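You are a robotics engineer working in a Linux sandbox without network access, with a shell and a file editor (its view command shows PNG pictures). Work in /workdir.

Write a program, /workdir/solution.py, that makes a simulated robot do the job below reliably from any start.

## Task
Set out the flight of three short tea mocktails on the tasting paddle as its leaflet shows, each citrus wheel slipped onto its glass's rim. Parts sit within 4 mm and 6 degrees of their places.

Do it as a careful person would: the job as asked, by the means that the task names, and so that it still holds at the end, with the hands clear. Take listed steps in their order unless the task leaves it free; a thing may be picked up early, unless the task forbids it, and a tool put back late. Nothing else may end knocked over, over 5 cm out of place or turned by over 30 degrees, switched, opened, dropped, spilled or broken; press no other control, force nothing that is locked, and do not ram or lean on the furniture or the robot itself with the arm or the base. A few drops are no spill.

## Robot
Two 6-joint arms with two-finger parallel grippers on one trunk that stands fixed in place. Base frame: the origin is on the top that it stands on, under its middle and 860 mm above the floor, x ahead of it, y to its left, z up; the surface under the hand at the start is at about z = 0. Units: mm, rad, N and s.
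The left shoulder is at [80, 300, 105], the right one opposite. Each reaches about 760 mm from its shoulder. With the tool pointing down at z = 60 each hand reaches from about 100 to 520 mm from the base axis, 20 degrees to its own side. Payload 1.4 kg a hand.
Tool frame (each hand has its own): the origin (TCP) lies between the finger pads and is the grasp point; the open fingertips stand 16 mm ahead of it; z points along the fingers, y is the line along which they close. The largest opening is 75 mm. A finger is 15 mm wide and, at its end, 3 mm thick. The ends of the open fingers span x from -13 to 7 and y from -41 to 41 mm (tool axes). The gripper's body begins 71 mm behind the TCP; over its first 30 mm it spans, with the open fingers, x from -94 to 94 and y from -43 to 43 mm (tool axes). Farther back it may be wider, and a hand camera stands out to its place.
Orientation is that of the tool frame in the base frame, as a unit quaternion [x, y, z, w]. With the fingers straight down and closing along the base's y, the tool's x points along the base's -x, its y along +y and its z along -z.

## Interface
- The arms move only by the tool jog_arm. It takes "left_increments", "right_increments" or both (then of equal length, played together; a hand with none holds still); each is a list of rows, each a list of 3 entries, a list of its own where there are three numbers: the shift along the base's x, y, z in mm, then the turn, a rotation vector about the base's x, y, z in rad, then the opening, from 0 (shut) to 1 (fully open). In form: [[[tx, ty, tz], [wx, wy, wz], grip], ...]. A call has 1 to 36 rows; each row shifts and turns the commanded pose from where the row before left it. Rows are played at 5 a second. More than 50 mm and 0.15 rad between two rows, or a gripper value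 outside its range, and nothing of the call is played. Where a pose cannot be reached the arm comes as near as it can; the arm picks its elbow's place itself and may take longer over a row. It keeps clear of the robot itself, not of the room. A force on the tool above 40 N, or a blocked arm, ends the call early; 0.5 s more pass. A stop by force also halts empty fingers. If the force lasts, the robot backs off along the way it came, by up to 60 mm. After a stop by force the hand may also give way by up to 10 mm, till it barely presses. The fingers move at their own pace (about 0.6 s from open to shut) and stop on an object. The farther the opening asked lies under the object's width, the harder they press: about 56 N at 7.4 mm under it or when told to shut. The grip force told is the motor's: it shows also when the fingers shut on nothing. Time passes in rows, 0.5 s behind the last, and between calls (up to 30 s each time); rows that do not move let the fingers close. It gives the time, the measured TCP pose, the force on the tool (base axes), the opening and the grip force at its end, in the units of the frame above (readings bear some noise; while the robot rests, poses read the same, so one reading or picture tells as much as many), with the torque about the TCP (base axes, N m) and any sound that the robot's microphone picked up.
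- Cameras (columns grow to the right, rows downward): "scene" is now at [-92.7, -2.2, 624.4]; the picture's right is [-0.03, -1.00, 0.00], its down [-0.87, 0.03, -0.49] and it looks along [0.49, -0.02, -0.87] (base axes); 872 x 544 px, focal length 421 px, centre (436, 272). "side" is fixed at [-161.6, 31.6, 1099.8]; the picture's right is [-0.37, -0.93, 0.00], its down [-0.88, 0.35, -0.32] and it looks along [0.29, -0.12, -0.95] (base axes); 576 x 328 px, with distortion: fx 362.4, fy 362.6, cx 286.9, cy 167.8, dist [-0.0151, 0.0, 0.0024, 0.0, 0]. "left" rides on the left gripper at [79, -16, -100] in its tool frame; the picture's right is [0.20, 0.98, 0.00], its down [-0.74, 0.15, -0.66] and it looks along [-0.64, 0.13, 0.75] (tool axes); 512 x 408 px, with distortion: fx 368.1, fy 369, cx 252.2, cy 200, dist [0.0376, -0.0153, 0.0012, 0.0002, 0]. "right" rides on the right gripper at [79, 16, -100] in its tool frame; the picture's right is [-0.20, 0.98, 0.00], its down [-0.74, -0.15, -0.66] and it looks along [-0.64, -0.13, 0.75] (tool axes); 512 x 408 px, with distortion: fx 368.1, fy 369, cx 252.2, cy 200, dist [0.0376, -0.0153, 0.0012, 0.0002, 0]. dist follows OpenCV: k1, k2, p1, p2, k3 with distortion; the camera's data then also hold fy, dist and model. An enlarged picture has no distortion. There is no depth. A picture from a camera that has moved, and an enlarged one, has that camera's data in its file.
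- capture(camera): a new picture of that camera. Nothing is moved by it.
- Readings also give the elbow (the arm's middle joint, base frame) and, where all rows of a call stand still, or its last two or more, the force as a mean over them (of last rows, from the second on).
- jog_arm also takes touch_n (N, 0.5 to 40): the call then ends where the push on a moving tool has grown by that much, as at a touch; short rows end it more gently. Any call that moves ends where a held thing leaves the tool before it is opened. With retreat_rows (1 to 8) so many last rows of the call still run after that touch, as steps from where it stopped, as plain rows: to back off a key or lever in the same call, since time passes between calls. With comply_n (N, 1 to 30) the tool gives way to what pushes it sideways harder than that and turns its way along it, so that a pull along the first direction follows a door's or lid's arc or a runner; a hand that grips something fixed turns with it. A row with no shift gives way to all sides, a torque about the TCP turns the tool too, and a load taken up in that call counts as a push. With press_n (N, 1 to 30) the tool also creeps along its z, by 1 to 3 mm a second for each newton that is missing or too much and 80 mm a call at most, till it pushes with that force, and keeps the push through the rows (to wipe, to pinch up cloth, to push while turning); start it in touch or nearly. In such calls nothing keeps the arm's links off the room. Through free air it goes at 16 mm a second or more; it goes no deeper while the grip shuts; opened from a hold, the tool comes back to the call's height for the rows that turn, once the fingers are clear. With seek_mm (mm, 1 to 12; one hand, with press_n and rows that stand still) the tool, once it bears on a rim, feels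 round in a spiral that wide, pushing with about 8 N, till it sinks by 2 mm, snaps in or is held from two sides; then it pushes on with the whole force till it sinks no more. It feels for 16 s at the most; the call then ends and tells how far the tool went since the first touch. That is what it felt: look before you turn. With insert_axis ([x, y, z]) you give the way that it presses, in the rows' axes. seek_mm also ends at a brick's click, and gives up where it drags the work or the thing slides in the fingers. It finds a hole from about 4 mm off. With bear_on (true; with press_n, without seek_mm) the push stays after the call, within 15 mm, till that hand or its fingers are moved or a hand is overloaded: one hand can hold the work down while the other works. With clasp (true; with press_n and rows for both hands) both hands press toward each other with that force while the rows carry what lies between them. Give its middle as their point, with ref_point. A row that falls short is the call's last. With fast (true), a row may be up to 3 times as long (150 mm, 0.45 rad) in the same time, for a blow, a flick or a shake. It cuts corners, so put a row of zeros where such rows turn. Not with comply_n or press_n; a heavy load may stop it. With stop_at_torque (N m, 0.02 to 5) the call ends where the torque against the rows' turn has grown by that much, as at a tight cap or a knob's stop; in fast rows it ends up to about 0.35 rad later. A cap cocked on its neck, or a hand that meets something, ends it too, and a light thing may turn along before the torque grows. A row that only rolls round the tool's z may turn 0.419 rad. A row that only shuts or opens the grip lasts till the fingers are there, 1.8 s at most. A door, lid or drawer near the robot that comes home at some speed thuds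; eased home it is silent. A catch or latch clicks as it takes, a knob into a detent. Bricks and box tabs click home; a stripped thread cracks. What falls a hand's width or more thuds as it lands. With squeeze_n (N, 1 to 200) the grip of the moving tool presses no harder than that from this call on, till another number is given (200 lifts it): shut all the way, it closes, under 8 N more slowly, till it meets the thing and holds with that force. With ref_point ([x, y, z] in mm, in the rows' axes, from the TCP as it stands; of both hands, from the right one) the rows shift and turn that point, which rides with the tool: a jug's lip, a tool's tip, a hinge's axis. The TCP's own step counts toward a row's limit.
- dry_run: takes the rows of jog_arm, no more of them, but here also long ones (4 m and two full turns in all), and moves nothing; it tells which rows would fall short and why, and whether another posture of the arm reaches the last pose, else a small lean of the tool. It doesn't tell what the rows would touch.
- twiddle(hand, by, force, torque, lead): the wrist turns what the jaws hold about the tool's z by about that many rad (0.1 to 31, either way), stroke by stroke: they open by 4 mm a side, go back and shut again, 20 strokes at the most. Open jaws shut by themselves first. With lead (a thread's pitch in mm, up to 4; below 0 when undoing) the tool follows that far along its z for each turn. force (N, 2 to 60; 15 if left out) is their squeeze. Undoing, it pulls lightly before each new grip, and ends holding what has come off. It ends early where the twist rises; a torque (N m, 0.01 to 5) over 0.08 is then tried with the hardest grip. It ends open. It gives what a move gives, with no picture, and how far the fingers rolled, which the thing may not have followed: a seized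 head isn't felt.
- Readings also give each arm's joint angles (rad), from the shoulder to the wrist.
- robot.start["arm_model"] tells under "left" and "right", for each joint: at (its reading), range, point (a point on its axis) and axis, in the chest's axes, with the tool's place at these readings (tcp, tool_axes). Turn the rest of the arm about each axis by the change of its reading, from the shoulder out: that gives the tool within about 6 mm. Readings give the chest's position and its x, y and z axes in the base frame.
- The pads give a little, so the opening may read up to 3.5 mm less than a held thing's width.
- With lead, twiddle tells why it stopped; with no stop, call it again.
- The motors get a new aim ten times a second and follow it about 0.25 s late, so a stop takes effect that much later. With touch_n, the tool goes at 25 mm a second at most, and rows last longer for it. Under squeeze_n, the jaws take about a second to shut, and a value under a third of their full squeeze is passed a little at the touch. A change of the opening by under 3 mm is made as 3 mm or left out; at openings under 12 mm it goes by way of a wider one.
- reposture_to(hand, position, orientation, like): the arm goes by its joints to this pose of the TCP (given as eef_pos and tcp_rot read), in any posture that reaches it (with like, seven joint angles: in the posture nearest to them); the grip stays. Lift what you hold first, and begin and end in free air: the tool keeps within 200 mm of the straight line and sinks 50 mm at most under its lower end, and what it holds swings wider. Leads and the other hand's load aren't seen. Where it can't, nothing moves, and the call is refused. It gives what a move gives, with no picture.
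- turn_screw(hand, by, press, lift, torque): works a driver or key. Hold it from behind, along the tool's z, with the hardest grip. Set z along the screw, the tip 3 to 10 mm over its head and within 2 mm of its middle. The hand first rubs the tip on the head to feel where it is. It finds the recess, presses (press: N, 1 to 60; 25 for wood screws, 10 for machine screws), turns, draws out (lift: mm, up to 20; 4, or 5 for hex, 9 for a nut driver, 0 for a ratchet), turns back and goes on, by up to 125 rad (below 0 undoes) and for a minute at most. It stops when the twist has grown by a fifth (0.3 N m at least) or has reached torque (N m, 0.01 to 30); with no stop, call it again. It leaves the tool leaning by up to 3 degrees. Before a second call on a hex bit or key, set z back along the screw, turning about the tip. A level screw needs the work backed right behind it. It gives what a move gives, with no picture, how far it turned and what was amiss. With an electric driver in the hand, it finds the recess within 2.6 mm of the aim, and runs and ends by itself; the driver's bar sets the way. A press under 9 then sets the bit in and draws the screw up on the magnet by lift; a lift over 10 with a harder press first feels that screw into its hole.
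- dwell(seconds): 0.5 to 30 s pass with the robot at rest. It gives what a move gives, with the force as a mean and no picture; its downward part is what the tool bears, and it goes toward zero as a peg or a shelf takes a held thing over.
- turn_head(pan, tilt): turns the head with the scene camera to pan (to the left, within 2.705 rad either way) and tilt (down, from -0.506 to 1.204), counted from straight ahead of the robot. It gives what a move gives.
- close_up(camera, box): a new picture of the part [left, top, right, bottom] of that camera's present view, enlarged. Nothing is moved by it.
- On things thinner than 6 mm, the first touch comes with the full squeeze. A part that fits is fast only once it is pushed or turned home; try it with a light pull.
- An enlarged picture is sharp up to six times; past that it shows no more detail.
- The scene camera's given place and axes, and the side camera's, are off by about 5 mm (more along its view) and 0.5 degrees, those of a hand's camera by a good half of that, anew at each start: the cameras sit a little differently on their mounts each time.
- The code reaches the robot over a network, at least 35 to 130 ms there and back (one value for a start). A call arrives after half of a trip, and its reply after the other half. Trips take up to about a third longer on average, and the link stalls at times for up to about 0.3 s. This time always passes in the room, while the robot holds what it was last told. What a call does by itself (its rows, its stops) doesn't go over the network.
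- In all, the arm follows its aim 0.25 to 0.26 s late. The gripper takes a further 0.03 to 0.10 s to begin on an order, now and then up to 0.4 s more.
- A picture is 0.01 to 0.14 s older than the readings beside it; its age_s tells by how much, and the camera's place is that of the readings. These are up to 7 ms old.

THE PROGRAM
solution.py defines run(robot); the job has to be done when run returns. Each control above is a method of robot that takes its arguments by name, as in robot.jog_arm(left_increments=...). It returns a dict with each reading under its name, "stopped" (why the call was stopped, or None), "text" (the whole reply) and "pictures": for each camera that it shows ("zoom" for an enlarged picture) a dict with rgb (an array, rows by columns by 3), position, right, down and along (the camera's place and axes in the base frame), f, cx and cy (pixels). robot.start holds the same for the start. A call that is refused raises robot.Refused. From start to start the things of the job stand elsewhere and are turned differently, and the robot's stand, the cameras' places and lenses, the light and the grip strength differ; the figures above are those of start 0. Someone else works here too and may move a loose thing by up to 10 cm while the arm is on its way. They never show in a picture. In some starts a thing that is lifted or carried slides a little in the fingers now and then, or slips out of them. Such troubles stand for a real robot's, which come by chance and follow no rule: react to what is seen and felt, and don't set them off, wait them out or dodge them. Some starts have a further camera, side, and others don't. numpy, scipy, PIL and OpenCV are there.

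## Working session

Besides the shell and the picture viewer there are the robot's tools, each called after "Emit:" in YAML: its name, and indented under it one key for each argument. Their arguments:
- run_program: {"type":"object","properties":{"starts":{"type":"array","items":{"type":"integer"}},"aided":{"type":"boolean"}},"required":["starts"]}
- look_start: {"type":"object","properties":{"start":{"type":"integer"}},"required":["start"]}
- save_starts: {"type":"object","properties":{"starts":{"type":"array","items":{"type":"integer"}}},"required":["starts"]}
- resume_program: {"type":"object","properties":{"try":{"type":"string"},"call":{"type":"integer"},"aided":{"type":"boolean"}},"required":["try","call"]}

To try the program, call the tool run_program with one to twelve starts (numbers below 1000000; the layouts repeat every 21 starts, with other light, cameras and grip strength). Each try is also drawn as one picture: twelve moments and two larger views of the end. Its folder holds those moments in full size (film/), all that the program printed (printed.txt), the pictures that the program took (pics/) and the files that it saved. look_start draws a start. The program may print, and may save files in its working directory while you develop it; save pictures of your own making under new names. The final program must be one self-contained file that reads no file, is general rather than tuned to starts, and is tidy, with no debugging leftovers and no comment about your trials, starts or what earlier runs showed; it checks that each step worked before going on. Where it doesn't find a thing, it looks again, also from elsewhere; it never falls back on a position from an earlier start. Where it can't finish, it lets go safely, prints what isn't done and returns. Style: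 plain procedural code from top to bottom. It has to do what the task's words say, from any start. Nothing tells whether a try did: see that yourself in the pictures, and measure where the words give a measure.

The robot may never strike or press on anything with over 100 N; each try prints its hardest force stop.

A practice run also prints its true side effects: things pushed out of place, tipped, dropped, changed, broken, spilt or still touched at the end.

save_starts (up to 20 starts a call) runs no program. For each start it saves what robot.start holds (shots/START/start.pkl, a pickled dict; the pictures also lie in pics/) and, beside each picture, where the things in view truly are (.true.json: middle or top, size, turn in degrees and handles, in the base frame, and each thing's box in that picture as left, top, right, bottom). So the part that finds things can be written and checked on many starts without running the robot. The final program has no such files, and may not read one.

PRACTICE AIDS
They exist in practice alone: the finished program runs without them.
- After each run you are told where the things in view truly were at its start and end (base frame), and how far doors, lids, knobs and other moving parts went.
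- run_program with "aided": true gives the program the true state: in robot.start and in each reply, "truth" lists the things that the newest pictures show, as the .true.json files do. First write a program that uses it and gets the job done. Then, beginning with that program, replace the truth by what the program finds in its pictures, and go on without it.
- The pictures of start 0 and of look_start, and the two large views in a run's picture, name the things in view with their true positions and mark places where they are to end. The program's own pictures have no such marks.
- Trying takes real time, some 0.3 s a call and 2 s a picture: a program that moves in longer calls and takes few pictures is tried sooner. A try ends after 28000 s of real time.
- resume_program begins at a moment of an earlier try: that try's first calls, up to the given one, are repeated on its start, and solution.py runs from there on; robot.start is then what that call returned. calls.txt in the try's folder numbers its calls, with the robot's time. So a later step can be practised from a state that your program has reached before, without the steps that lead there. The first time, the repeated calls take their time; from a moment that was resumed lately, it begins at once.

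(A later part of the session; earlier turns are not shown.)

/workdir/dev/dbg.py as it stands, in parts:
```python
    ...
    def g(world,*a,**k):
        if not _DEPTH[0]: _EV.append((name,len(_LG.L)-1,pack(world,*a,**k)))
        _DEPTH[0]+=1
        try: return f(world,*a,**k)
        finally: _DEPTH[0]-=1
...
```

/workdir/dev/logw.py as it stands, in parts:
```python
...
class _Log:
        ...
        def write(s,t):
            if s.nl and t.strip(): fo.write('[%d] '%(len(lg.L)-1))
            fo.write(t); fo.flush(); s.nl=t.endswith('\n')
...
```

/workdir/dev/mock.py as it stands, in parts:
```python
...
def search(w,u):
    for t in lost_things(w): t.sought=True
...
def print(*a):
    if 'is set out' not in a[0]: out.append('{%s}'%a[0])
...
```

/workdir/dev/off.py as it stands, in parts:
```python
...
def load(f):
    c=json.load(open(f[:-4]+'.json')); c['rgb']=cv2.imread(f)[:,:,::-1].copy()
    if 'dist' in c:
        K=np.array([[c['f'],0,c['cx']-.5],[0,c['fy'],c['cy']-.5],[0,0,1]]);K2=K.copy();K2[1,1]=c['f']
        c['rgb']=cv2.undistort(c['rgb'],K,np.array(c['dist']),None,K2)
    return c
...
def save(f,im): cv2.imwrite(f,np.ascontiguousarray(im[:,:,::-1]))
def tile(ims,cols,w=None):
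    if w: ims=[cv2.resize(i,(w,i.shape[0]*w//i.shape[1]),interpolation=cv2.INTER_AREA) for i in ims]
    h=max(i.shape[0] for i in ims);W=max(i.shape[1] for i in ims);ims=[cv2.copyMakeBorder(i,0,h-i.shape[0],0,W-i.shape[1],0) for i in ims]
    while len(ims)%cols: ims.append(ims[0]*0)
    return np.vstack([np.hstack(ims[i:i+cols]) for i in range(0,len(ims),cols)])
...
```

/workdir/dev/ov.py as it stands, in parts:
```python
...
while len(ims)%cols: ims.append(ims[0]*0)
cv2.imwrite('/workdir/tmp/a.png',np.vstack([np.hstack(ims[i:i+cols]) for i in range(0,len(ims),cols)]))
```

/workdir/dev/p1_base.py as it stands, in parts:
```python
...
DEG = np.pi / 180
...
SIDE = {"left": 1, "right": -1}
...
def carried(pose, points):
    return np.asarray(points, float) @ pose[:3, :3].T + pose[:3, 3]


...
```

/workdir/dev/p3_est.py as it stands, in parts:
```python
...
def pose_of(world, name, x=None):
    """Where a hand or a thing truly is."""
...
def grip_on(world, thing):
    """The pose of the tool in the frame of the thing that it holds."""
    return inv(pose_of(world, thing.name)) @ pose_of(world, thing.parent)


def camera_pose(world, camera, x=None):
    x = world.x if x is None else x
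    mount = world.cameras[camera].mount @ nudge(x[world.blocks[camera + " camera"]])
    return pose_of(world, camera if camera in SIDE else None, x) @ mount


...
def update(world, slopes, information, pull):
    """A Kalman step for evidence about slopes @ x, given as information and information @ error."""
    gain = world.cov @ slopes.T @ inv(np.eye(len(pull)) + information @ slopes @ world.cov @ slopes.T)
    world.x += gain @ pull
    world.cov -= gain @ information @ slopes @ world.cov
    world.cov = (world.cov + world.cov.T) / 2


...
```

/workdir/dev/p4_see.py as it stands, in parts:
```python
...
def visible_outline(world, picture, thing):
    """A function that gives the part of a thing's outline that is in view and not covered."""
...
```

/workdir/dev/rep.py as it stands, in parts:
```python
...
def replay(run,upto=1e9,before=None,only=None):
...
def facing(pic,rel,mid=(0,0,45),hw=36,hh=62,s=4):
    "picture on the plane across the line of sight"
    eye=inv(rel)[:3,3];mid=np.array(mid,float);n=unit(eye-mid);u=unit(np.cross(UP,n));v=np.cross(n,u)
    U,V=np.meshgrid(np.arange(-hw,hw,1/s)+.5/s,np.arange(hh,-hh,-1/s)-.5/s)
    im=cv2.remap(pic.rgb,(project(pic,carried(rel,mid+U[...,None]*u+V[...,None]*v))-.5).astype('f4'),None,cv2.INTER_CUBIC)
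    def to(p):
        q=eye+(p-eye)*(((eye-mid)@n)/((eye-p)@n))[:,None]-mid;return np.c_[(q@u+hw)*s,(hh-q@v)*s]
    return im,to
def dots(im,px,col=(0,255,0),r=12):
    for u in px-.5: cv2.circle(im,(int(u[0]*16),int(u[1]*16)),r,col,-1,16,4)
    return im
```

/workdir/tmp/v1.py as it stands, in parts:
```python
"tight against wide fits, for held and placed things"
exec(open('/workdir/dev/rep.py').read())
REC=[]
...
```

```bash
cd /workdir; python3 - <<'E'
import numpy as np
np.set_printoptions(precision=2,suppress=True,linewidth=200)
A=np.load('/workdir/tmp/w2.npy')
for r in (22,23,26):
    B=A[A[:,0]==r]
    for k in (0,1):
        ph=np.radians(B[:,9]-k*np.degrees(B[:,5]/27))*16
        Y=np.c_[np.ones(len(B)),B[:,5],B[:,7],np.sin(ph),np.cos(ph)];c=np.linalg.lstsq(Y,B[:,8],rcond=None)[0];print(r,k,c,(B[:,8]-Y@c).std())
B=A[A[:,0]==26]
ph=(B[:,9]+11.25)%22.5-11.25
o=np.argsort(ph);print(np.c_[ph,B[:,2],B[:,5],B[:,7],B[:,8],B[:,1],B[:,13]][o])
E
cat dev/rep.py
```

```text
22 0 [-0.04  0.36  1.55 -2.03 -0.21] 1.0738391762978061
22 1 [ 0.04  0.67  0.98 -2.24 -0.32] 1.0358991667396205
23 0 [-0.15  0.66  0.25 -1.76  0.32] 1.3460247897300022
23 1 [-0.04  0.85  0.31 -2.22  0.56] 1.01830681674062
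26 0 [-0.86  1.18 -0.98 -1.77 -2.2 ] 1.7846749688091677
26 1 [-0.03  1.57 -0.63 -3.68 -0.4 ] 1.2355604498748245
[[-10.5   -1.04  -1.11   1.     0.    28.14  15.  ]
 [-10.    -0.01   0.02  -1.     2.    29.02  14.  ]
 [ -9.5   -1.57  -2.46   0.     1.    29.96  15.  ]
 [ -8.5    2.37   2.58   0.     2.    31.17  13.  ]
 [ -8.     1.23   0.96   0.     5.    31.99  20.  ]
 [ -6.    -0.98  -0.94   0.     1.    27.98  15.  ]
 [ -5.5   -2.01  -1.94  -1.    -3.    28.95  12.  ]
 [ -5.5   -2.48  -2.51   0.    -2.    30.05  14.  ]
 [ -4.    -0.08   0.02   0.     2.    31.02  15.  ]
 [ -3.    -1.01  -0.94  -1.    -1.    28.98  15.  ]
 [  0.5   -2.01  -1.98  -1.    -5.    28.95  15.  ]
 [  2.5   -1.49  -0.53   0.    -5.    29.03  14.  ]
 [  3.    -0.43  -0.58   0.    -7.    30.06  14.  ]
 [  4.    -1.01  -0.98  -1.    -5.    28.98  15.  ]
 [  4.     0.59   0.27   0.    -1.    29.27  13.  ]
 [  4.5   -0.56   0.27   0.    -3.    28.44  13.  ]
 [  5.     1.42   1.26  -1.    -1.    28.12  15.  ]
 [  5.5    3.52   2.49  -2.     6.    29.94  15.  ]
 [  6.5   -1.52  -1.47   0.    -2.    28.96  13.  ]
 [  6.5    0.47   0.41   0.    -3.    28.01  15.  ]
 [  7.5   -1.97  -2.04   0.    -2.    29.21  14.  ]
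 [  7.5   -1.01  -0.98  -1.    -3.    28.98  14.  ]
 [ 10.    -1.43  -1.53   0.    -1.    30.12  15.  ]
 [ 10.    -0.05   0.02   0.    -2.    30.02  15.  ]]
"replay(run) : generator over the estimator events of a run, with the present program parts"
exec(open('/workdir/dev/off.py').read())
MID={'paddle':(30,0,9),'flask':(0,0,48.5),'glass':(0,0,45),'card':(0,0,20)}
_fo=fit_outline;_last=[]
def fit_outline(*a):
    _last.append(_fo(*a));return _last[-1]
def replay(run,upto=1e9,before=None,only=None):
    "yields one record for each observe or verdict event"
    run=glob.glob('/workdir/runs/%s'%run)[0];C=calls(run);E=pickle.load(open(run+'/events.pkl','rb'));w=new_world(Replayer(C[0][2]));cache={};w.C=C
    def picture(camera,call):
        if call not in cache:
            for k in list(cache)[:-3]: del cache[k]
            sh=dict(C[call][2]['pictures']['zoom']);sh['rgb']=cv2.imread(C[call][3])[:,:,::-1].copy();cache[call]=prepared(camera,sh);cache[call].call=call
        return cache[call]
    for name,call,a in E:
        if call>upto: return
        if name=='note_readings':
            if call: note_readings(w,C[call][2])
        elif name=='loosen': loosen(w,*a)
        elif name=='update': update(w,*a)
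        elif name=='put':
            n,kd,stand,par,pose,dev=a;th=w.things[n];th.stand=th.shape.stand*stand;put(w,th,par,pose,dev)
        elif name=='observe_fingers': observe_fingers(w,picture(*a))
        else:
            pics=[picture(*p) for p in a[0]] if name=='verdict' else [picture(a[0],a[1])]
            w.cameras['scene'].mount=a[3];th=w.things[a[2]]
            for t in w.things.values(): t.lost=t.name in a[4]
            if only and not only(th,call): continue
            if before: before(w,pics,th)
            _last.clear();ok=verdict(w,pics,th) if name=='verdict' else observe(w,pics[0],th);P=pose_of(w,th.name);c=carried(P,MID.get(th.kind,(0,0,0)))
            TT=C[pics[-1].call][2].get('truth') or []
            T=[t for t in TT if kind_of(t['name'])==th.kind];t=min(T,key=lambda t:norm(c-t['centre'])) if T else None
            pad=[t for t in TT if 'paddle' in t['name']]
            gauge=carried(pose_of(w,'paddle'),MID['paddle'])-pad[0]['centre'] if pad and not w.things['paddle'].lost else 0
            yield Record(w=w,call=call,pics=pics,thing=th,ok=ok,fits=list(_last),pose=P,truth=t,err=c-t['centre']-gauge if t else None,event=name)
def rectified(pic,rel,half=36,low=-22,high=112,s=4):
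    "picture on the plane through the thing's axis, facing the eye"
    eye=inv(rel)[:3,3];u=unit(np.cross(UP,eye));U,Z=np.meshgrid(np.arange(-half,half,1/s)+.5/s,np.arange(high,low,-1/s)-.5/s)
    M=lambda p:project(pic,carried(rel,p))
    im=cv2.remap(pic.rgb,(M(U[...,None]*u+Z[...,None]*UP)-.5).astype('f4'),None,cv2.INTER_CUBIC)
    n=unit(eye*(1,1,0))
    def to(p):
        q=eye+(p-eye)*((eye@n)/((eye-p)@n))[:,None];return np.c_[(q@u+half)*s,(high-q[:,2])*s]
    return im,to
def facing(pic,rel,mid=(0,0,45),hw=36,hh=62,s=4):
    "picture on the plane across the line of sight"
    eye=inv(rel)[:3,3];mid=np.array(mid,float);n=unit(eye-mid);u=unit(np.cross(UP,n));v=np.cross(n,u)
    U,V=np.meshgrid(np.arange(-hw,hw,1/s)+.5/s,np.arange(hh,-hh,-1/s)-.5/s)
    im=cv2.remap(pic.rgb,(project(pic,carried(rel,mid+U[...,None]*u+V[...,None]*v))-.5).astype('f4'),None,cv2.INTER_CUBIC)
    def to(p):
        q=eye+(p-eye)*(((eye-mid)@n)/((eye-p)@n))[:,None]-mid;return np.c_[(q@u+hw)*s,(hh-q@v)*s]
    return im,to
def dots(im,px,col=(0,255,0),r=12):
    for u in px-.5: cv2.circle(im,(int(u[0]*16),int(u[1]*16)),r,col,-1,16,4)
    return im
```

```bash
cd /workdir; cat dev/p3_est.py; cat dev/off.py; sed -n 1,25p dev/p1_base.py
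```

```text
# ---------------------------------------------------------------- the common estimate
# world.x holds small corrections, in named blocks, and world.cov how uncertain they are.

JOINT_PLAY = np.array([3.0, 3.5, 3.0, 5.0, 6.0, 6.0]) / 1000


def spread(shift, turn):
    """Standard deviations of a pose, from mm and degrees (one value or three for each)."""
    return np.r_[np.broadcast_to(shift, 3), np.broadcast_to(turn, 3) * DEG]


def set_block(world, name, deviations):
    """Starts a block anew: no correction, this uncertainty, and no ties to the others."""
    if name not in world.blocks:
        world.blocks[name] = len(world.x) + np.arange(len(deviations))
        world.x, world.cov = np.pad(world.x, (0, len(deviations))), np.pad(world.cov, (0, len(deviations)))
    block = world.blocks[name]
    world.x[block] = world.cov[block, :] = world.cov[:, block] = 0
    world.cov[block, block] = np.square(deviations)


def pose_cov(deviations, about):
    """The covariance of a pose that is uncertain along and about the axes of a frame within it."""
    turn = about[:3, :3]
    effects = np.block([[turn, np.cross(about[:3, 3], turn.T).T], [0 * turn, turn]]) * deviations
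    return effects @ effects.T


def loosen(world, name, deviations, about=np.eye(4)):
    """Adds uncertainty to a block."""
    block = world.blocks[name]
    world.cov[np.ix_(block, block)] += pose_cov(deviations, about)


def put(world, thing, parent, pose, deviations):
    """Notes that a thing is at this pose in its parent: None (the table), a hand or the paddle."""
    thing.parent, thing.pose, thing.lost, thing.sought = parent, pose, False, False
    set_block(world, thing.name, deviations)


def arm_model(world, hand, x=None):
    """Where an arm's foot truly stands, and what has to be added to its joints' readings."""
    x = world.x if x is None else x
    return Record(hand=hand, foot=FEET[hand] @ nudge(x[world.blocks[hand + " foot"]]),
                  errors=x[world.blocks[hand + " zero"]] + x[world.blocks[hand + " play"]])


def pose_of(world, name, x=None):
    """Where a hand or a thing truly is."""
    x = world.x if x is None else x
    if name is None:
        return np.eye(4)
    if name in SIDE:
        model = arm_model(world, name, x)
        return forward(model.foot, world.arms[name].joints + model.errors)
    thing = world.things[name]
    return pose_of(world, thing.parent, x) @ thing.pose @ nudge(x[world.blocks[name]])


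def grip_on(world, thing):
    """The pose of the tool in the frame of the thing that it holds."""
    return inv(pose_of(world, thing.name)) @ pose_of(world, thing.parent)


def camera_pose(world, camera, x=None):
    x = world.x if x is None else x
    mount = world.cameras[camera].mount @ nudge(x[world.blocks[camera + " camera"]])
    return pose_of(world, camera if camera in SIDE else None, x) @ mount


def sensitivity(world, relative):
    """A pose that depends on the estimate, and its change (in its own axes) with each entry."""
    pose = relative(world.x)
    back, slopes = inv(pose), np.zeros((6, len(world.x)))
    for index in range(len(world.x)):
        x = world.x.copy()
        x[index] += 1e-6
        change = (back @ relative(x) - np.eye(4)) / 1e-6
        slopes[:, index] = np.r_[change[:3, 3], change[2, 1], change[0, 2], change[1, 0]]
    return pose, slopes


def update(world, slopes, information, pull):
    """A Kalman step for evidence about slopes @ x, given as information and information @ error."""
    gain = world.cov @ slopes.T @ inv(np.eye(len(pull)) + information @ slopes @ world.cov @ slopes.T)
    world.x += gain @ pull
    world.cov -= gain @ information @ slopes @ world.cov
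    world.cov = (world.cov + world.cov.T) / 2


def read_joints(hand, reply):
    """The joint readings in this program's signs, sharpened by the finer reading of the tool's place."""
    swing, shoulder, _, elbow, pitch, yaw, roll = reply[hand + "_joint angles"]
    joints = np.array([-SIDE[hand] * swing, shoulder, elbow, pitch, SIDE[hand] * (np.pi / 2 - yaw), -SIDE[hand] * roll])
    place = forward(FEET[hand], joints)[:3, 3]
    effects = np.array([forward(FEET[hand], joints + step)[:3, 3] - place for step in np.eye(6) / 1000]) * 1000
    return joints + effects @ np.linalg.solve(effects.T @ effects + 150 ** 2 * np.eye(3), reply[hand + "_eef_pos"] - place)


def note_readings(world, reply):
    for hand, arm in world.arms.items():
        joints = read_joints(hand, reply)
        moved = abs(joints - arm.joints)
        kept = np.exp(-np.maximum(moved - 0.001, 0) / 0.02)
        play = world.blocks[hand + " play"]
        world.x[play] *= kept
        world.cov[play, :] *= kept[:, None]
        world.cov[:, play] *= kept
        loosen(world, hand + " play", JOINT_PLAY * np.sqrt(1 - kept ** 2))
        arm.joints, arm.width = joints, reply[hand + "_width"]


def given_pose(picture):
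    pose = np.eye(4)
    pose[:3, :3] = Rotation.from_matrix(np.array([picture[axis] for axis in ("right", "down", "along")]).T).as_matrix()
    pose[:3, 3] = picture["position"]
    return pose


def new_world(robot):
    world = Record(robot=robot, x=np.zeros(0), cov=np.zeros((0, 0)), blocks={}, things={}, done={}, arms={}, cameras={},
                   fixtures=list(FIXTURES), shunned=[], random=np.random.default_rng(0))
    for number, (kind, colour) in enumerate(THINGS):
        name = f"{kind} {number}" if THINGS.count((kind, colour)) > 1 else f"{colour} {kind}" if colour else kind
        world.things[name] = Record(name=name, kind=kind, colour=colour, shape=SHAPES[kind], stand=[], parent=None,
                                    lost=True, sought=False, refuted=[])
    for hand in SIDE:
        world.arms[hand] = Record(joints=np.zeros(6), grip=1.0, known=False)
        set_block(world, hand + " zero", np.array([1.2, 1.5, 1.5, 2.5, 2.5, 2.5]) * DEG)
        set_block(world, hand + " play", JOINT_PLAY)
        set_block(world, hand + " foot", spread((9, 9, 3), (0.7, 0.7, 0)))
        set_block(world, hand + " camera", spread(2.7, 0.35))
    set_block(world, "scene camera", spread((4, 4, 9), 0.5))
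    note_readings(world, robot.start)
    robot.turn_head(pan=0.0, tilt=1.07)
    pictures = {**robot.start["pictures"], **robot.capture(camera="scene")["pictures"]}
    for camera in ("scene", *SIDE):
        picture, carrier = pictures[camera], pose_of(world, camera if camera in SIDE else None)
        world.cameras[camera] = Record(mount=inv(carrier) @ given_pose(picture), f=picture["f"],
                                       centre=np.array([picture["cx"], picture["cy"]]),
                                       size=np.array(picture["rgb"].shape[1::-1]))
    return world


# ---------------------------------------------------------------- what stands where

def hand_bodies(hand, tool, width, with_camera=True):
    bodies = [(tool @ frame((0, side * width / 2, 0)), body) for side in (-1, 1) for body in FINGER_SOLIDS[side]]
    return bodies + [(tool, body) for body in HAND_SOLIDS + CAMERA_SOLIDS[hand] * with_camera]


UPPER_ARM, FOREARM, WRIST = [drum([(radius, -25), (radius, length + 20)]) for radius, length in zip((38, 40, 42), LINKS)]
WRIST_MOTOR = drum([(37, 25), (37, 92)], frame(LINKS[2] * UP, (0, -90 * DEG, 0)))
ARM_FOOT = drum([(44, 0), (44, 120)])
# The room that the robot keeps free over the plate under each arm.
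PLATE_ROOM = solid([point + (0, y, 0) for y in (-73, 73) for radius, z in ((25, 10), (42, 30), (49, 44), (42, 58), (30, 70), (10, 80))
                    for point in ring(radius, z, 12)])
# The table, the robot's pole with its foot, and the space beyond the work area, where the leaflet leans.
FIXTURES = [(np.eye(4), body) for body in (
    box((-500, 900), (-900, 900), (-50, 0)), drum([(56, 0), (56, 40)]), box((-130, 36), (-36, 36), (0, 600)),
    solid([(x + 0.45 * z, y, z) for x in (500, 900) for y in (-900, 900) for z in (0, 500)]),
    box((-500, 900), (710, 900), (0, 600)), box((-500, 900), (-900, -710), (0, 600)))]


def arm_bodies(foot, joints):
    """The arm's foot, its three links and the motor on its wrist."""
    points = arm_points(foot, joints)
    pitch = np.cumsum(joints[1:4]) - [0, ELBOW_BEND, 0]
    return [(foot, ARM_FOOT)] + [(frame(points[k], joints[0] * UP) @ frame(turn=(0, pitch[k], 0)), body)
                                 for k, body in zip((0, 1, 2, 2), (UPPER_ARM, FOREARM, WRIST, WRIST_MOTOR))]


def robot_bodies(world, hand, with_camera=True):
    model, arm = arm_model(world, hand), world.arms[hand]
    return arm_bodies(model.foot, arm.joints + model.errors) + hand_bodies(hand, pose_of(world, hand), arm.width, with_camera)


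def known_things(world):
    """The things whose places are known: not lost, and not on something that is lost."""
    def lost(name):
        return name in world.things and (world.things[name].lost or lost(world.things[name].parent))
    return [thing for thing in world.things.values() if not lost(thing.name)]


def held_by(world, hand):
    return [thing for thing in known_things(world) if thing.parent == hand]


def thing_bodies(world, things):
    poses = [pose_of(world, thing.name) for thing in things]
    return [(pose, body) for pose, thing in zip(poses, things) for body in thing.shape.solids + thing.stand]


def hidden(points, eye, bodies, margin=1.5):
    """Which points have one of the bodies between themselves and the eye."""
    blocked = np.zeros(len(points), bool)
    for pose, body in bodies:
        back = inv(pose)
        at_eye = body.planes[:, :3] @ carried(back, eye) + body.planes[:, 3] - margin
        at_point = carried(back, points) @ body.planes[:, :3].T + body.planes[:, 3] - margin
        crossing = at_eye / (at_eye - at_point + 1e-9)
        enter = np.where(at_point < at_eye, crossing, 0).max(1)
        leave = np.where(at_point > at_eye, crossing, 1).min(1)
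        blocked |= np.maximum(enter, 0) < np.minimum(leave, 1)
    return blocked


"offline helpers: exec the program parts into this namespace"
import glob,json,pickle,os,sys,time
for _f in sorted(glob.glob('/workdir/dev/p[0-9]_*.py')): exec(compile(open(_f).read(),_f,'exec'))
np.set_printoptions(suppress=True,linewidth=220,precision=2)
def load(f):
    c=json.load(open(f[:-4]+'.json')); c['rgb']=cv2.imread(f)[:,:,::-1].copy()
    if 'dist' in c:
        K=np.array([[c['f'],0,c['cx']-.5],[0,c['fy'],c['cy']-.5],[0,0,1]]);K2=K.copy();K2[1,1]=c['f']
        c['rgb']=cv2.undistort(c['rgb'],K,np.array(c['dist']),None,K2)
    return c
def calls(run):
    L=pickle.load(open(run+'/log.pkl','rb'));fs=[f for f in sorted(glob.glob(run+'/pics/*.png'),key=lambda f:int(os.path.basename(f).split('_')[0])) if '/000_' not in f];k=0;out=[]
    for i,(n,a,r) in enumerate(L):
        f=None
        if i and r.get('pictures'): f=fs[k];k+=1
        out.append((n,a,r,f))
    for cam in out[0][2]['pictures']: out[0][2]['pictures'][cam]['rgb']=np.zeros((544,872,3) if cam=='scene' else (408,512,3),'u1')
    return out
def kind_of(name): return name.split()[-1]
def true_pose(t):
    k=kind_of(t['name']);T=frame(t['centre'],t['yaw']*DEG*UP)
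    return T@frame({'paddle':(-30,0,-9),'flask':(0,0,-48.5),'glass':(0,0,-45),'card':(0,0,-20),'wheel':(0,0,-0.3)}.get(k,(0,0,0)))
def overlay(pic,edge,rel,im=None,col=(0,255,0),s=1):
    im=cv2.resize(pic.rgb,None,fx=s,fy=s,interpolation=cv2.INTER_CUBIC) if im is None else im
    for u in project(pic,carried(rel,edge[:,:3]))*s-.5: cv2.circle(im,(int(u[0]*16),int(u[1]*16)),13,col,-1,16,4)
    return im
def save(f,im): cv2.imwrite(f,np.ascontiguousarray(im[:,:,::-1]))
def tile(ims,cols,w=None):
    if w: ims=[cv2.resize(i,(w,i.shape[0]*w//i.shape[1]),interpolation=cv2.INTER_AREA) for i in ims]
    h=max(i.shape[0] for i in ims);W=max(i.shape[1] for i in ims);ims=[cv2.copyMakeBorder(i,0,h-i.shape[0],0,W-i.shape[1],0) for i in ims]
    while len(ims)%cols: ims.append(ims[0]*0)
    return np.vstack([np.hstack(ims[i:i+cols]) for i in range(0,len(ims),cols)])
class Replayer:
    "stands in for the robot in new_world"
    def __init__(s,start,scene=None): s.start=start;s.scene=scene or start
    def turn_head(s,**k): pass
    def capture(s,**k): return s.scene
def truth_pose(t):
    P=true_pose(t);return frame(P[:3,3]) if kind_of(t['name']) in('glass','ball','flask') else P
def match_truth(w,T):
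    "name of the program's thing -> truth entry"
    out={};left=[t for t in T if kind_of(t['name']) in SHAPES]
    for th in w.things.values():
        c=[t for t in left if kind_of(t['name'])==th.kind and (th.kind not in('flask','wheel','card') or t['name'].startswith(th.colour))]
        if c: out[th.name]=c[0];left=[t for t in left if t is not c[0]]
    return out
def shot_truth(s):
    T=[]
    for f in sorted(glob.glob(f'/workdir/shots/{s}/pics/*.true.json')):
        for t in json.load(open(f))['things']:
            if not any(t['name']==u['name'] and t['centre']==u['centre'] for u in T): T.append(t)
    return T
"""Sets out the flight of three tea mocktails on the tasting paddle, in the leaflet's order.

The outline of every part is known. Outlines are fitted to enlarged pictures, and each fit
updates one common estimate of where the parts, the cameras and the soft arms truly are.
Each part is taken with a grasp that keeps clear of its neighbours, lined up over its place
by sight, lowered, let go and looked at again. Units are mm, rad and N.
"""
from contextlib import suppress
from types import SimpleNamespace as Record

import cv2
import numpy as np
from numpy.linalg import inv, norm
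from scipy.interpolate import CubicSpline
from scipy.spatial import ConvexHull
from scipy.spatial.transform import Rotation

DEG = np.pi / 180
UP = np.array([0.0, 0.0, 1.0])
SIDE = {"left": 1, "right": -1}
OTHER = {"left": "right", "right": "left"}


class Trouble(Exception):
    """A step did not go as it should."""
```

```bash
cd /workdir; export OMP_NUM_THREADS=1 OPENBLAS_NUM_THREADS=1
python3 - <<'E'
s=open('/workdir/dev/rep.py').read()
s=s.replace('def replay(run,upto=1e9,before=None,only=None):','def replay(run,upto=1e9,before=None,only=None,snap=None,resume=None,hook=None):')
s=s.replace('''    for name,call,a in E:
        if call>upto: return
''','''    first=0
    if resume:
        first,st=pickle.load(open(resume,'rb'));w.x,w.cov,w.blocks,w.arms,w.cameras=st[:5]
        for n,d in st[5].items(): th=w.things[n];th.__dict__.update(d);th.stand=th.shape.stand*d['stand']
    for index,(name,call,a) in enumerate(E):
        if index<first: continue
        if call>upto: return
        if snap and call>=snap[0]:
            pickle.dump((index,(w.x,w.cov,w.blocks,w.arms,w.cameras,{n:{k:(bool(v) if k=='stand' else v) for k,v in t.__dict__.items() if k!='shape'} for n,t in w.things.items()})),open(snap[1],'wb'));return
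        if hook:
            a=hook(w,name,call,a)
            if a is False: continue
''')
open('/workdir/dev/rep.py','w').write(s)
E
cat > tmp/s1.py <<'E'
exec(open('/workdir/dev/rep.py').read());import re
for s in sys.argv[1:]:
    run='026_start'+s
    c=[int(re.match(r'\[(\d+)',l)[1]) for l in open('/workdir/runs/%s/log.txt'%run) if re.search(r'== \w+ wheel',l)][0]
    t=time.time()
    for r in replay(run,snap=(c,'/workdir/tmp/snap_%s.pkl'%run)): pass
    print(s,c,time.time()-t,flush=True)
E
(python3 tmp/s1.py 23 33 34 35 > tmp/e1.txt 2>&1 &) ; python3 tmp/s1.py 36 38 39 40; sleep 5; cat tmp/e1.txt
```

```text
36 670 63.304521799087524
38 773 73.10592079162598
39 691 54.36474061012268
40 676 51.063947677612305
23 673 65.59675478935242
33 683 55.29348707199097
34 704 66.0712149143219
35 662 48.49293088912964
```

```bash
cd /workdir; ls -la tmp/snap_*; grep -n "resume" dev/rep.py | head
```

```text
-rw-r--r-- 1 agent agent 203738 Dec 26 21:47 tmp/snap_026_start23.pkl
-rw-r--r-- 1 agent agent 203738 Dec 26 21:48 tmp/snap_026_start33.pkl
-rw-r--r-- 1 agent agent 203738 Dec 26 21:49 tmp/snap_026_start34.pkl
-rw-r--r-- 1 agent agent 203738 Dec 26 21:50 tmp/snap_026_start35.pkl
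-rw-r--r-- 1 agent agent 203738 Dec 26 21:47 tmp/snap_026_start36.pkl
-rw-r--r-- 1 agent agent 203738 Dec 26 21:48 tmp/snap_026_start38.pkl
-rw-r--r-- 1 agent agent 203738 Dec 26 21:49 tmp/snap_026_start39.pkl
-rw-r--r-- 1 agent agent 203738 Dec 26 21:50 tmp/snap_026_start40.pkl
7:def replay(run,upto=1e9,before=None,only=None,snap=None,resume=None,hook=None):
16:    if resume:
17:        first,st=pickle.load(open(resume,'rb'));w.x,w.cov,w.blocks,w.arms,w.cameras=st[:5]
```

```bash
cd /workdir; export OMP_NUM_THREADS=1 OPENBLAS_NUM_THREADS=1
cat > tmp/s2.py <<'E'
"s2.py tag 'python setup' starts...: wheel errors at release under a variant"
exec(open('/workdir/dev/rep.py').read());import re
SLIP=None;VERB=0;GRIPDEV=None
exec(sys.argv[2]);rows=[]
for s in sys.argv[3:] or '23 33 34 35 36 38 39 40'.split():
    run='026_start'+s
    lines=open('/workdir/runs/%s/log.txt'%run).read().splitlines()
    end=[int(re.match(r'\[(\d+)',l)[1]) for l in lines if re.search(r'sits \w+ wheel',l)][2]
    def tr(w,call,name):
        for j in range(call,call-15,-1):
            T=[t for t in w.C[j][2].get('truth') or [] if t['name']==name]
            if T: return np.array(T[0]['centre']),w.C[j][2]['truth']
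    def hook(w,name,call,a):
        if name=='loosen' and 'wheel' in a[0] and w.things[a[0]].parent in SIDE and SLIP is not None: return (a[0],SLIP,grip_on(w,w.things[a[0]]))
        if name=='put' and a[1]=='wheel':
            th=w.things[a[0]]
            if a[3] in SIDE:
                P=pose_of(w,th.name);tool=pose_of(w,a[3]);th.first=(inv(tool)@P)[:3,3]
                if GRIPDEV is not None: return a[:5]+(GRIPDEV,)
            elif a[3] and th.parent in SIDE:
                c,T=tr(w,call,th.name);G=pose_of(w,a[3]);g=min([t for t in T if 'glass' in t['name']],key=lambda t:norm(c-t['centre']))
                e=pose_of(w,th.name)[:3,3]-carried(G,(0,0,45))-(c-g['centre']);tool=pose_of(w,th.parent)
                rows.append(np.r_[e@G[:3,:3],e@tool[:3,:3],(inv(tool)@pose_of(w,th.name))[:3,3]-th.first,SIDE[th.parent],tool[:3,0]@G[:3,1],np.arccos(-tool[2,2])/DEG])
                if VERB: print(s,th.name[:5],rows[-1].round(1),flush=True)
        return a
    for r in replay(run,upto=end,resume='/workdir/tmp/snap_%s.pkl'%run,hook=hook): pass
A=np.array(rows);np.save('/workdir/tmp/s2_%s.npy'%sys.argv[1],A);print(sys.argv[1],'mean',A[:,:9].mean(0),'\n    sd',A[:,:9].std(0),'rms y %.2f'%np.sqrt((A[:,1]**2).mean()))
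E
time python3 tmp/s2.py base 'VERB=1'
```

```text
23 orang [  1.9   1.7  11.7  -1.5   0.7 -11.8  -2.8  -0.1   3.1  -1.   -1.   12.3]
23 lemon [ 1.   0.9 10.  -2.5  1.5 -9.6 -1.9 -0.4  2.1 -1.  -1.  17. ]
23 lime  [  1.    0.7  12.   -0.8   2.1 -11.8  -1.1  -0.    1.2  -1.   -1.   14.9]
33 orang [  1.2   0.4  12.   -2.6   2.1 -11.6  -1.1  -1.3   0.5  -1.   -1.   18.8]
33 lemon [ -0.    0.8  10.7  -0.9   2.7 -10.3  -1.6  -0.6   2.   -1.   -1.   14.6]
33 lime  [  1.6   0.7  10.2  -2.4   1.  -10.   -1.9  -0.4   1.2  -1.   -1.   17.5]
34 orang [ 1.2  2.9  9.5 -2.9  1.4 -9.5 -3.4 -0.6  2.9 -1.  -1.  15.3]
34 lemon [  2.1   0.2  10.2  -0.1   0.5 -10.4  -2.3  -0.    2.   -1.   -1.   14.7]
34 lime  [  2.   -0.   10.9  -1.8   0.8 -10.9  -1.6  -0.2   1.   -1.   -1.   17.2]
35 lime  [  1.1  -2.   11.2  -4.1   0.7 -10.7  -0.9  -0.8   1.2  -1.    1.   10.8]
35 lemon [  2.4  -1.1  11.4  -3.1  -0.3 -11.3  -0.3  -0.7   1.3  -1.    1.   16.4]
35 orang [  2.9   0.6  11.6  -1.7   0.2 -11.9   2.4   1.7  -1.3  -1.    1.   16.9]
36 orang [ 3.7 -2.1  8.4  0.4  1.4 -9.3  0.3 -0.   2.4 -1.   1.  18.9]
36 lemon [  1.3   3.   10.2  -3.1   1.3 -10.1  -0.7   0.4   3.2  -1.   -1.   14.2]
36 lime  [ -0.6   1.1  11.2  -1.1   2.9 -10.9  -1.3  -0.6   2.4  -1.   -1.   11.9]
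38 orang [-0.3  2.5  9.3 -2.6  2.7 -8.9 -2.3 -0.2  2.4 -1.  -1.  15. ]
38 lemon [ 0.8  0.7 10.  -2.4  1.7 -9.6 -0.3  0.4  1.1 -1.  -1.  17.3]
38 lime  [  1.5  -0.1  10.9  -3.5   1.4 -10.3  -0.5  -0.6   0.8  -1.   -0.9  24.8]
39 orang [  1.6   0.1  10.7   2.8  -1.5 -10.3   0.6   1.1   2.8  -1.    1.   21.6]
39 lemon [-2.4  1.3  9.9 -2.9  4.9 -8.6 -1.4 -0.5  2.7 -1.  -1.  18.1]
39 lime  [  1.    1.   10.1  -1.    1.5 -10.1  -1.2  -0.4   2.5  -1.   -1.   14.4]
40 orang [  1.3   1.1  11.8  -3.1  -1.  -11.5  -2.4  -1.4   0.8   1.   -1.    9.8]
40 lemon [  1.7  -0.5  10.   -1.2   1.1 -10.1   1.8   0.5  -0.1  -1.   -1.   17.9]
40 lime  [  2.2   1.   10.9  -1.2   0.6 -11.   -1.5  -0.3   2.5  -1.   -1.   14.2]
base mean [  1.25   0.62  10.62  -1.8    1.27 -10.45  -1.06  -0.21   1.7 ] 
    sd [1.2  1.23 0.89 1.45 1.29 0.91 1.33 0.66 1.08] rms y 1.38
real	2m36.159s
user	2m37.792s
sys	0m4.538s
```

```bash
cd /workdir; export OMP_NUM_THREADS=1 OPENBLAS_NUM_THREADS=1
sed -i 's/range(call,call-15,-1)/range(call-1,call-15,-1)/' tmp/s2.py
(python3 tmp/s2.py base '' > tmp/e1.txt 2>&1 &) ; python3 tmp/s2.py noslip 'SLIP=spread((0.3,0.1,0.3),(0.6,2.5,0.8));VERB=1'; sleep 8; cat tmp/e1.txt
```

```text
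23 orang [-0.2  0.3 -0.4 -0.3  0.1  0.4 -1.3  0.3  1.3 -1.  -1.  12.3]
23 lemon [ 0.1  1.5 -2.7 -1.  -0.7  2.8 -2.4 -0.6  2.8 -1.  -1.  17. ]
23 lime  [ 0.2  1.6 -2.1 -1.6 -0.7  2.  -2.  -0.4  2.2 -1.  -1.  15. ]
33 orang [-0.6  0.5 -0.1 -0.5  0.6  0.3 -1.  -1.3  0.4 -1.  -1.  18.7]
33 lemon [-1.1  0.1 -0.4 -0.1  0.9  0.7 -0.9 -0.4  1.2 -1.  -1.  14.6]
33 lime  [-0.4  0.5 -1.4 -0.2  0.1  1.5 -1.7 -0.4  1.  -1.  -1.  17.6]
34 orang [-0.9  0.3 -2.1 -0.3  0.3  2.2 -1.1 -0.2  1.8 -1.  -1.  15.3]
34 lemon [-0.6 -1.1 -0.8  1.1  0.4  0.9 -1.2  0.2  0.6 -1.  -1.  14.6]
34 lime  [ 0.9 -0.4 -0.8  0.5 -1.1  0.4 -1.2 -0.1  0.6 -1.  -1.  17.2]
35 lime  [ 0.2 -2.1 -0.7 -1.9  0.2  1.1 -0.8 -0.8  1.2 -1.   1.  10.7]
35 lemon [ 0.9 -0.7  0.9 -0.8  0.7 -0.9  0.3 -0.5  0.7 -1.   1.  16.4]
35 orang [ 1.9  1.8 -0.2  1.7  1.9 -0.6  2.8  1.8 -1.7 -1.   1.  16.9]
36 orang [-0.1 -1.8 -3.5 -2.6  0.7  2.9  0.7  0.1  1.9 -1.   1.  18.9]
36 lemon [-0.4  1.  -1.  -1.   0.1  1.1  0.2  0.4  2.  -1.  -1.  14.5]
36 lime  [-1.5  0.7 -2.1 -0.7  1.   2.4 -1.1 -0.5  2.1 -1.  -1.  12. ]
38 orang [-1.3  1.8 -2.8 -1.7  0.6  3.  -1.5  0.1  1.7 -1.  -1.  15. ]
38 lemon [-1.2  0.7 -0.9 -0.5  0.9  1.3 -0.2  0.4  1.  -1.  -1.  17.3]
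38 lime  [-1.4  0.5 -1.4  0.1  1.   1.8 -1.  -0.8  1.5 -1.  -0.9 24.8]
39 orang [-1.9  0.3  0.6  0.3 -2.   0.   1.4  1.4  1.8 -1.   1.  21.6]
39 lemon [-3.4 -0.1 -1.8  0.6  2.8  2.5 -0.3 -0.2  1.2 -1.  -1.  18.1]
39 lime  [ 0.1  0.  -1.5 -0.  -0.4  1.4 -0.3 -0.1  1.2 -1.  -1.  14.4]
40 orang [-1.9  3.9 -2.9 -3.3  1.8  3.6 -4.7 -0.5  3.6  1.  -1.   9.7]
40 lemon [-0.3 -2.  -1.5  2.3 -0.1  1.2  2.2  0.8 -0.6 -1.  -1.  17.9]
40 lime  [ 0.1  1.1 -2.  -1.1 -0.6  1.9 -0.7  0.1  1.3 -1.  -1.  14.2]
noslip mean [-0.53  0.34 -1.31 -0.46  0.35  1.41 -0.67 -0.05  1.28] 
    sd [1.07 1.3  1.08 1.23 1.   1.13 1.49 0.67 1.03] rms y 1.35
base mean [-0.61  0.59 -1.87 -0.87  0.21  1.97 -1.06 -0.21  1.7 ] 
    sd [1.04 1.27 1.31 1.17 0.97 1.29 1.33 0.66 1.08] rms y 1.40
```

```bash
cd /workdir; grep -n -A45 -m1 "== orange wheel" runs/026_start34/log.txt | cut -c1-150
```

```text
538:[704] == orange wheel 0 right 5.6 tilt 0 t None
539-[705]   travel left [-64.3 509.2 218.6] miss [-1.3 -0.3  1.1]
540-[707]   travel right [ 327.  -292.7  145.8] miss [ 2.8 -1.2  0.8]
541-    s paddle  0.42/70 [-0.  0. -0.  0.  0.  0.] err [-7.2  0.2 -0. ] tilt 0/0.0
542-    s lemon wheel  0.36/145 [ 0.  0. -0.  0.  0.  0.] err [-9.4  1.3  0.5] tilt 0/0.0
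543-    s lime wheel  0.39/145 [ 0. -0.  0. -0.  0. -0.] err [-9.9  1.1  0.5] tilt 0/0.0
544-    r orange wheel  0.37/162 [ 0.8 -0.4 -0.3  0.  -0.1 -0.8] err [-10.5   1.1   0.5] tilt 0/0.0
545-    s orange wheel  0.37/143 [-0.4 -0.5  0.  -0.   0.   0.1] err [-10.    0.7   0.5] tilt 0/0.0
546-[710]   travel right [ 336.9 -291.9   74.9] miss [-2.8 -0.9  1.7]
547-    r orange wheel  0.44/153 [-1.2 -0.3  0.3 -0.1  0.2 -0.1] err [-10.    0.6   0.5] tilt 0/0.0
548-[718]   glide 0.6 0.6 in 7
549-    r orange wheel  0.45/157 [ 0.8 -0.1 -0.   0.  -0.1  0.1] err [-10.    0.7   0.5] tilt 0/0.0
550-[724]   glide -0.3 0.3 in 5
551-[725]   shut 39.0 8.4
552-[733]   glide 0.3 0.6 in 8
553-    r orange wheel  0.48/139 [ 0.2  1.8  1.2 -0.1 -0.7  0.1] err [-8.7  0.5 -0.5] tilt 1/0.6
554-[736]   travel right [272.2  37.9 141. ] miss [-0.3 -2.3  0.7]
555-    r paddle  0.32/78 [-2.2 -1.4 -0.1 -0.1  0.3  0.2] err [-7.2  0.2 -0. ] tilt 0/0.0
556-    s paddle  0.34/35 [-0. -0. -0. -0.  0.  0.] err [-7.2  0.3 -0. ] tilt 0/0.0
557-    r glass 7  0.39/133 [-0.1  0.1  0.3 -0.   0.  -0.1] err [-6.   0.1 -0.7] tilt 0/0.1
558-    s glass 7  0.59/116 [ 0.  0.  0. -0. -0.  0.] err [-6.   0.1 -0.7] tilt 0/0.1
559-    r orange wheel  0.40/139 [ 0.1  0.5 -0.4 -0.4 -0.4  0.3] err [-4.5  0.9 -1.7] tilt 14/12.7
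560-[745]   glide 0.2 0.2 in 7
561-    r paddle  0.30/73 [-0.9 -0.4  0.3 -0.   0.1 -0.1] err [-7.2  0.3 -0. ] tilt 0/0.0
562-    s paddle  0.40/33 [ 0. -0.  0.  0.  0. -0.] err [-7.2  0.3 -0. ] tilt 0/0.0
563-    r glass 7  0.41/123 [-0.1 -0.1  0.1  0.1 -0.   0. ] err [-6.   0.1 -0.7] tilt 0/0.1
564-    s glass 7  0.58/103 [ 0.  0.  0.  0. -0.  0.] err [-6.   0.1 -0.7] tilt 0/0.1
565-    r orange wheel  0.43/139 [ 0.1  0.3 -0.3 -0.2 -0.2  0.1] err [-4.1  0.3 -1.7] tilt 15/13.5
566-[752]   glide 0.3 0.5 in 5
567-    r paddle  0.30/76 [ 0.1  0.1  0.1  0.  -0.  -0. ] err [-7.2  0.3 -0. ] tilt 0/0.0
568-    s paddle  0.38/33 [ 0. -0. -0. -0.  0. -0.] err [-7.1  0.4 -0. ] tilt 0/0.0
569-    r glass 7  0.45/125 [-0.1 -0.   0.2  0.   0.   0. ] err [-6.   0.2 -0.6] tilt 0/0.1
570-    s glass 7  0.59/101 [ 0.  0.  0. -0. -0.  0.] err [-6.   0.2 -0.6] tilt 0/0.1
571-    r orange wheel  0.44/139 [ 0.   0.2 -0.2 -0.1 -0.1  0.1] err [-4.5  0.9 -3. ] tilt 15/13.6
572-[768]   glide 0.3 0.7 in 14
573-    r paddle  0.33/75 [-0.5  0.1 -0.3  0.   0.   0.1] err [-7.1  0.4 -0. ] tilt 0/0.0
574-    s paddle  0.42/37 [ 0. -0. -0.  0.  0.  0.] err [-7.1  0.4 -0. ] tilt 0/0.0
575-    r glass 7  0.38/121 [-0.1  0.   0.2 -0.   0.  -0. ] err [-6.   0.2 -0.6] tilt 0/0.1
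576-    s glass 7  0.60/87 [ 0.  0. -0. -0. -0.  0.] err [-6.   0.2 -0.6] tilt 0/0.1
577-    r orange wheel  0.43/139 [ 0.2  0.5 -0.7 -0.6 -0.2  0.3] err [-3.4  1.1 -2.7] tilt 15/13.7
578-[770]   release orange wheel [-0.3  1.2 -0.2 -0.9  0.6  0.6] grip [ -1.1  -5.9 -13.7]
579-[780]   glide -1.0 0.8 in 9
580-    r paddle  0.37/75 [ 0.2  1.7  0.   0.2  0.  -0.1] err [-7.1  0.4 -0. ] tilt 0/0.0
581-    s paddle  0.39/76 [ 0. -0. -0. -0.  0.  0.] err [-7.1  0.5 -0. ] tilt 0/0.0
582-    r glass 7  0.44/124 [-0.   0.1  0.2 -0.   0.  -0. ] err [-6.1  0.3 -0.6] tilt 0/0.1
583-    s glass 7  0.60/108 [ 0.  0.  0. -0. -0. -0.] err [-6.1  0.3 -0.6] tilt 0/0.1
```

```bash
cd /workdir; export OMP_NUM_THREADS=1 OPENBLAS_NUM_THREADS=1
cat > tmp/s3.py <<'E'
exec(open('/workdir/dev/rep.py').read())
exec(sys.argv[1]);ims=[]
for a in sys.argv[2:]:
    s,*cs=a.split(',');cs=list(map(int,cs));run='026_start'+s
    for r in replay(run,upto=max(cs)+1,resume='/workdir/tmp/snap_%s.pkl'%run):
        if r.thing.kind=='wheel' and any(p.call in cs for p in r.pics):
            for p in r.pics:
                if p.call not in cs: continue
                rel=inv(camera_pose(r.w,p.camera))@r.pose
                im,to=facing(p,rel,(0,0,0),28,28,9);e=visible_outline(r.w,p,r.thing)(rel)
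                ims+=[im.copy(),dots(im,to(e[:,:3]),(255,0,0),22)];print(s,p.call,p.camera,len(e),inv(rel)[:3,3],p.f/norm(rel[:3,3]))
save('/workdir/tmp/a.png',tile(ims,4,400))
E
python3 tmp/s3.py '' 34,718,734,768,780
```

```text
Traceback (most recent call last):
  File "/workdir/tmp/s3.py", line 12, in <module>
    save('/workdir/tmp/a.png',tile(ims,4,400))
                              ~~~~^^^^^^^^^^^
  File "<string>", line 30, in tile
ValueError: max() iterable argument is empty
```

View /workdir/tmp/a.png

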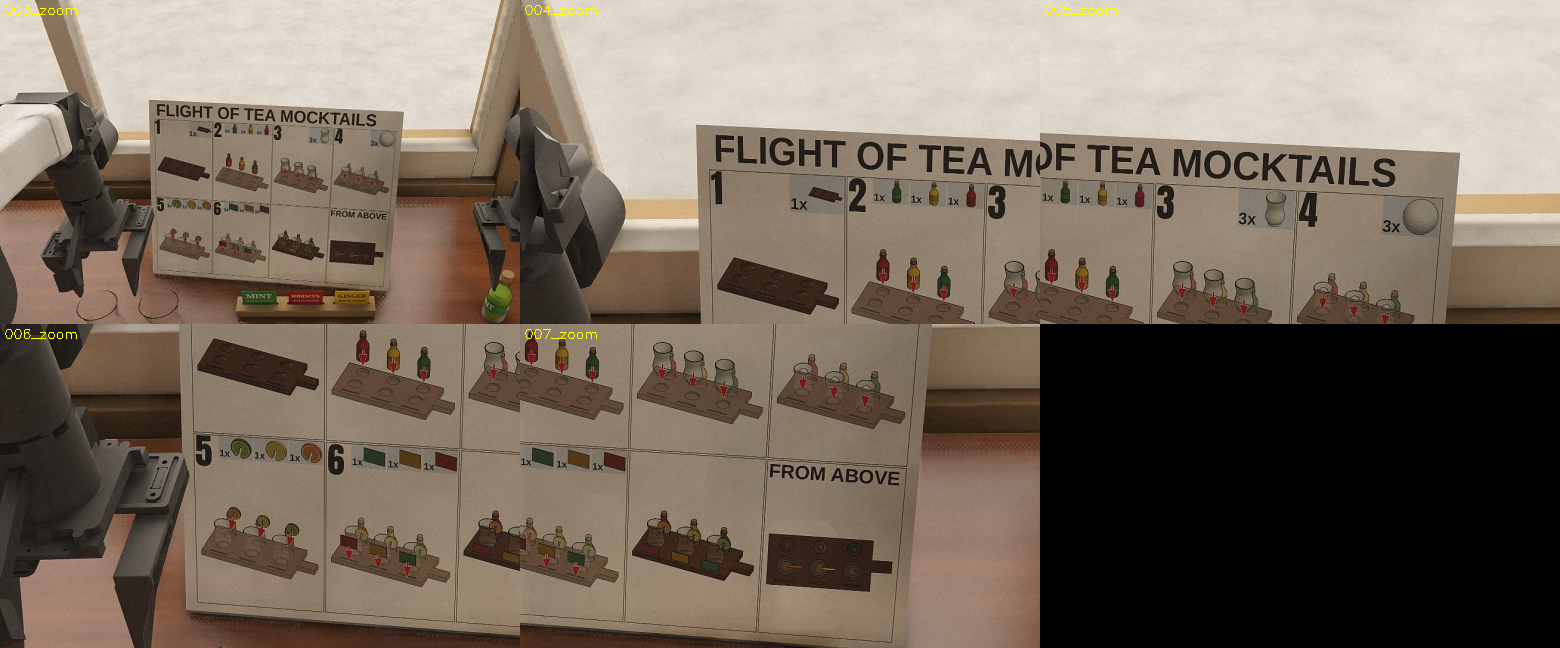

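```bash
cd /workdir; export OMP_NUM_THREADS=1 OPENBLAS_NUM_THREADS=1
python3 tmp/s3.py '' 34,719,735,769,770,781,782
```

```text
34 719 right 149 [ 16.41  84.86 125.11] 3.3689680871604972
34 735 right 139 [-15.9  -87.04 102.95] 5.127243099592296
34 769 right 140 [-15.35 -90.49 102.82] 2.709228480646955
34 770 scene 0 [ -61.23 -383.83  520.31] 3.035619233489339
34 781 right 172 [-16.52 -88.32 144.57] 2.193714219095592
34 782 scene 0 [ -63.32 -375.56  535.61] 3.0321695512845057
```

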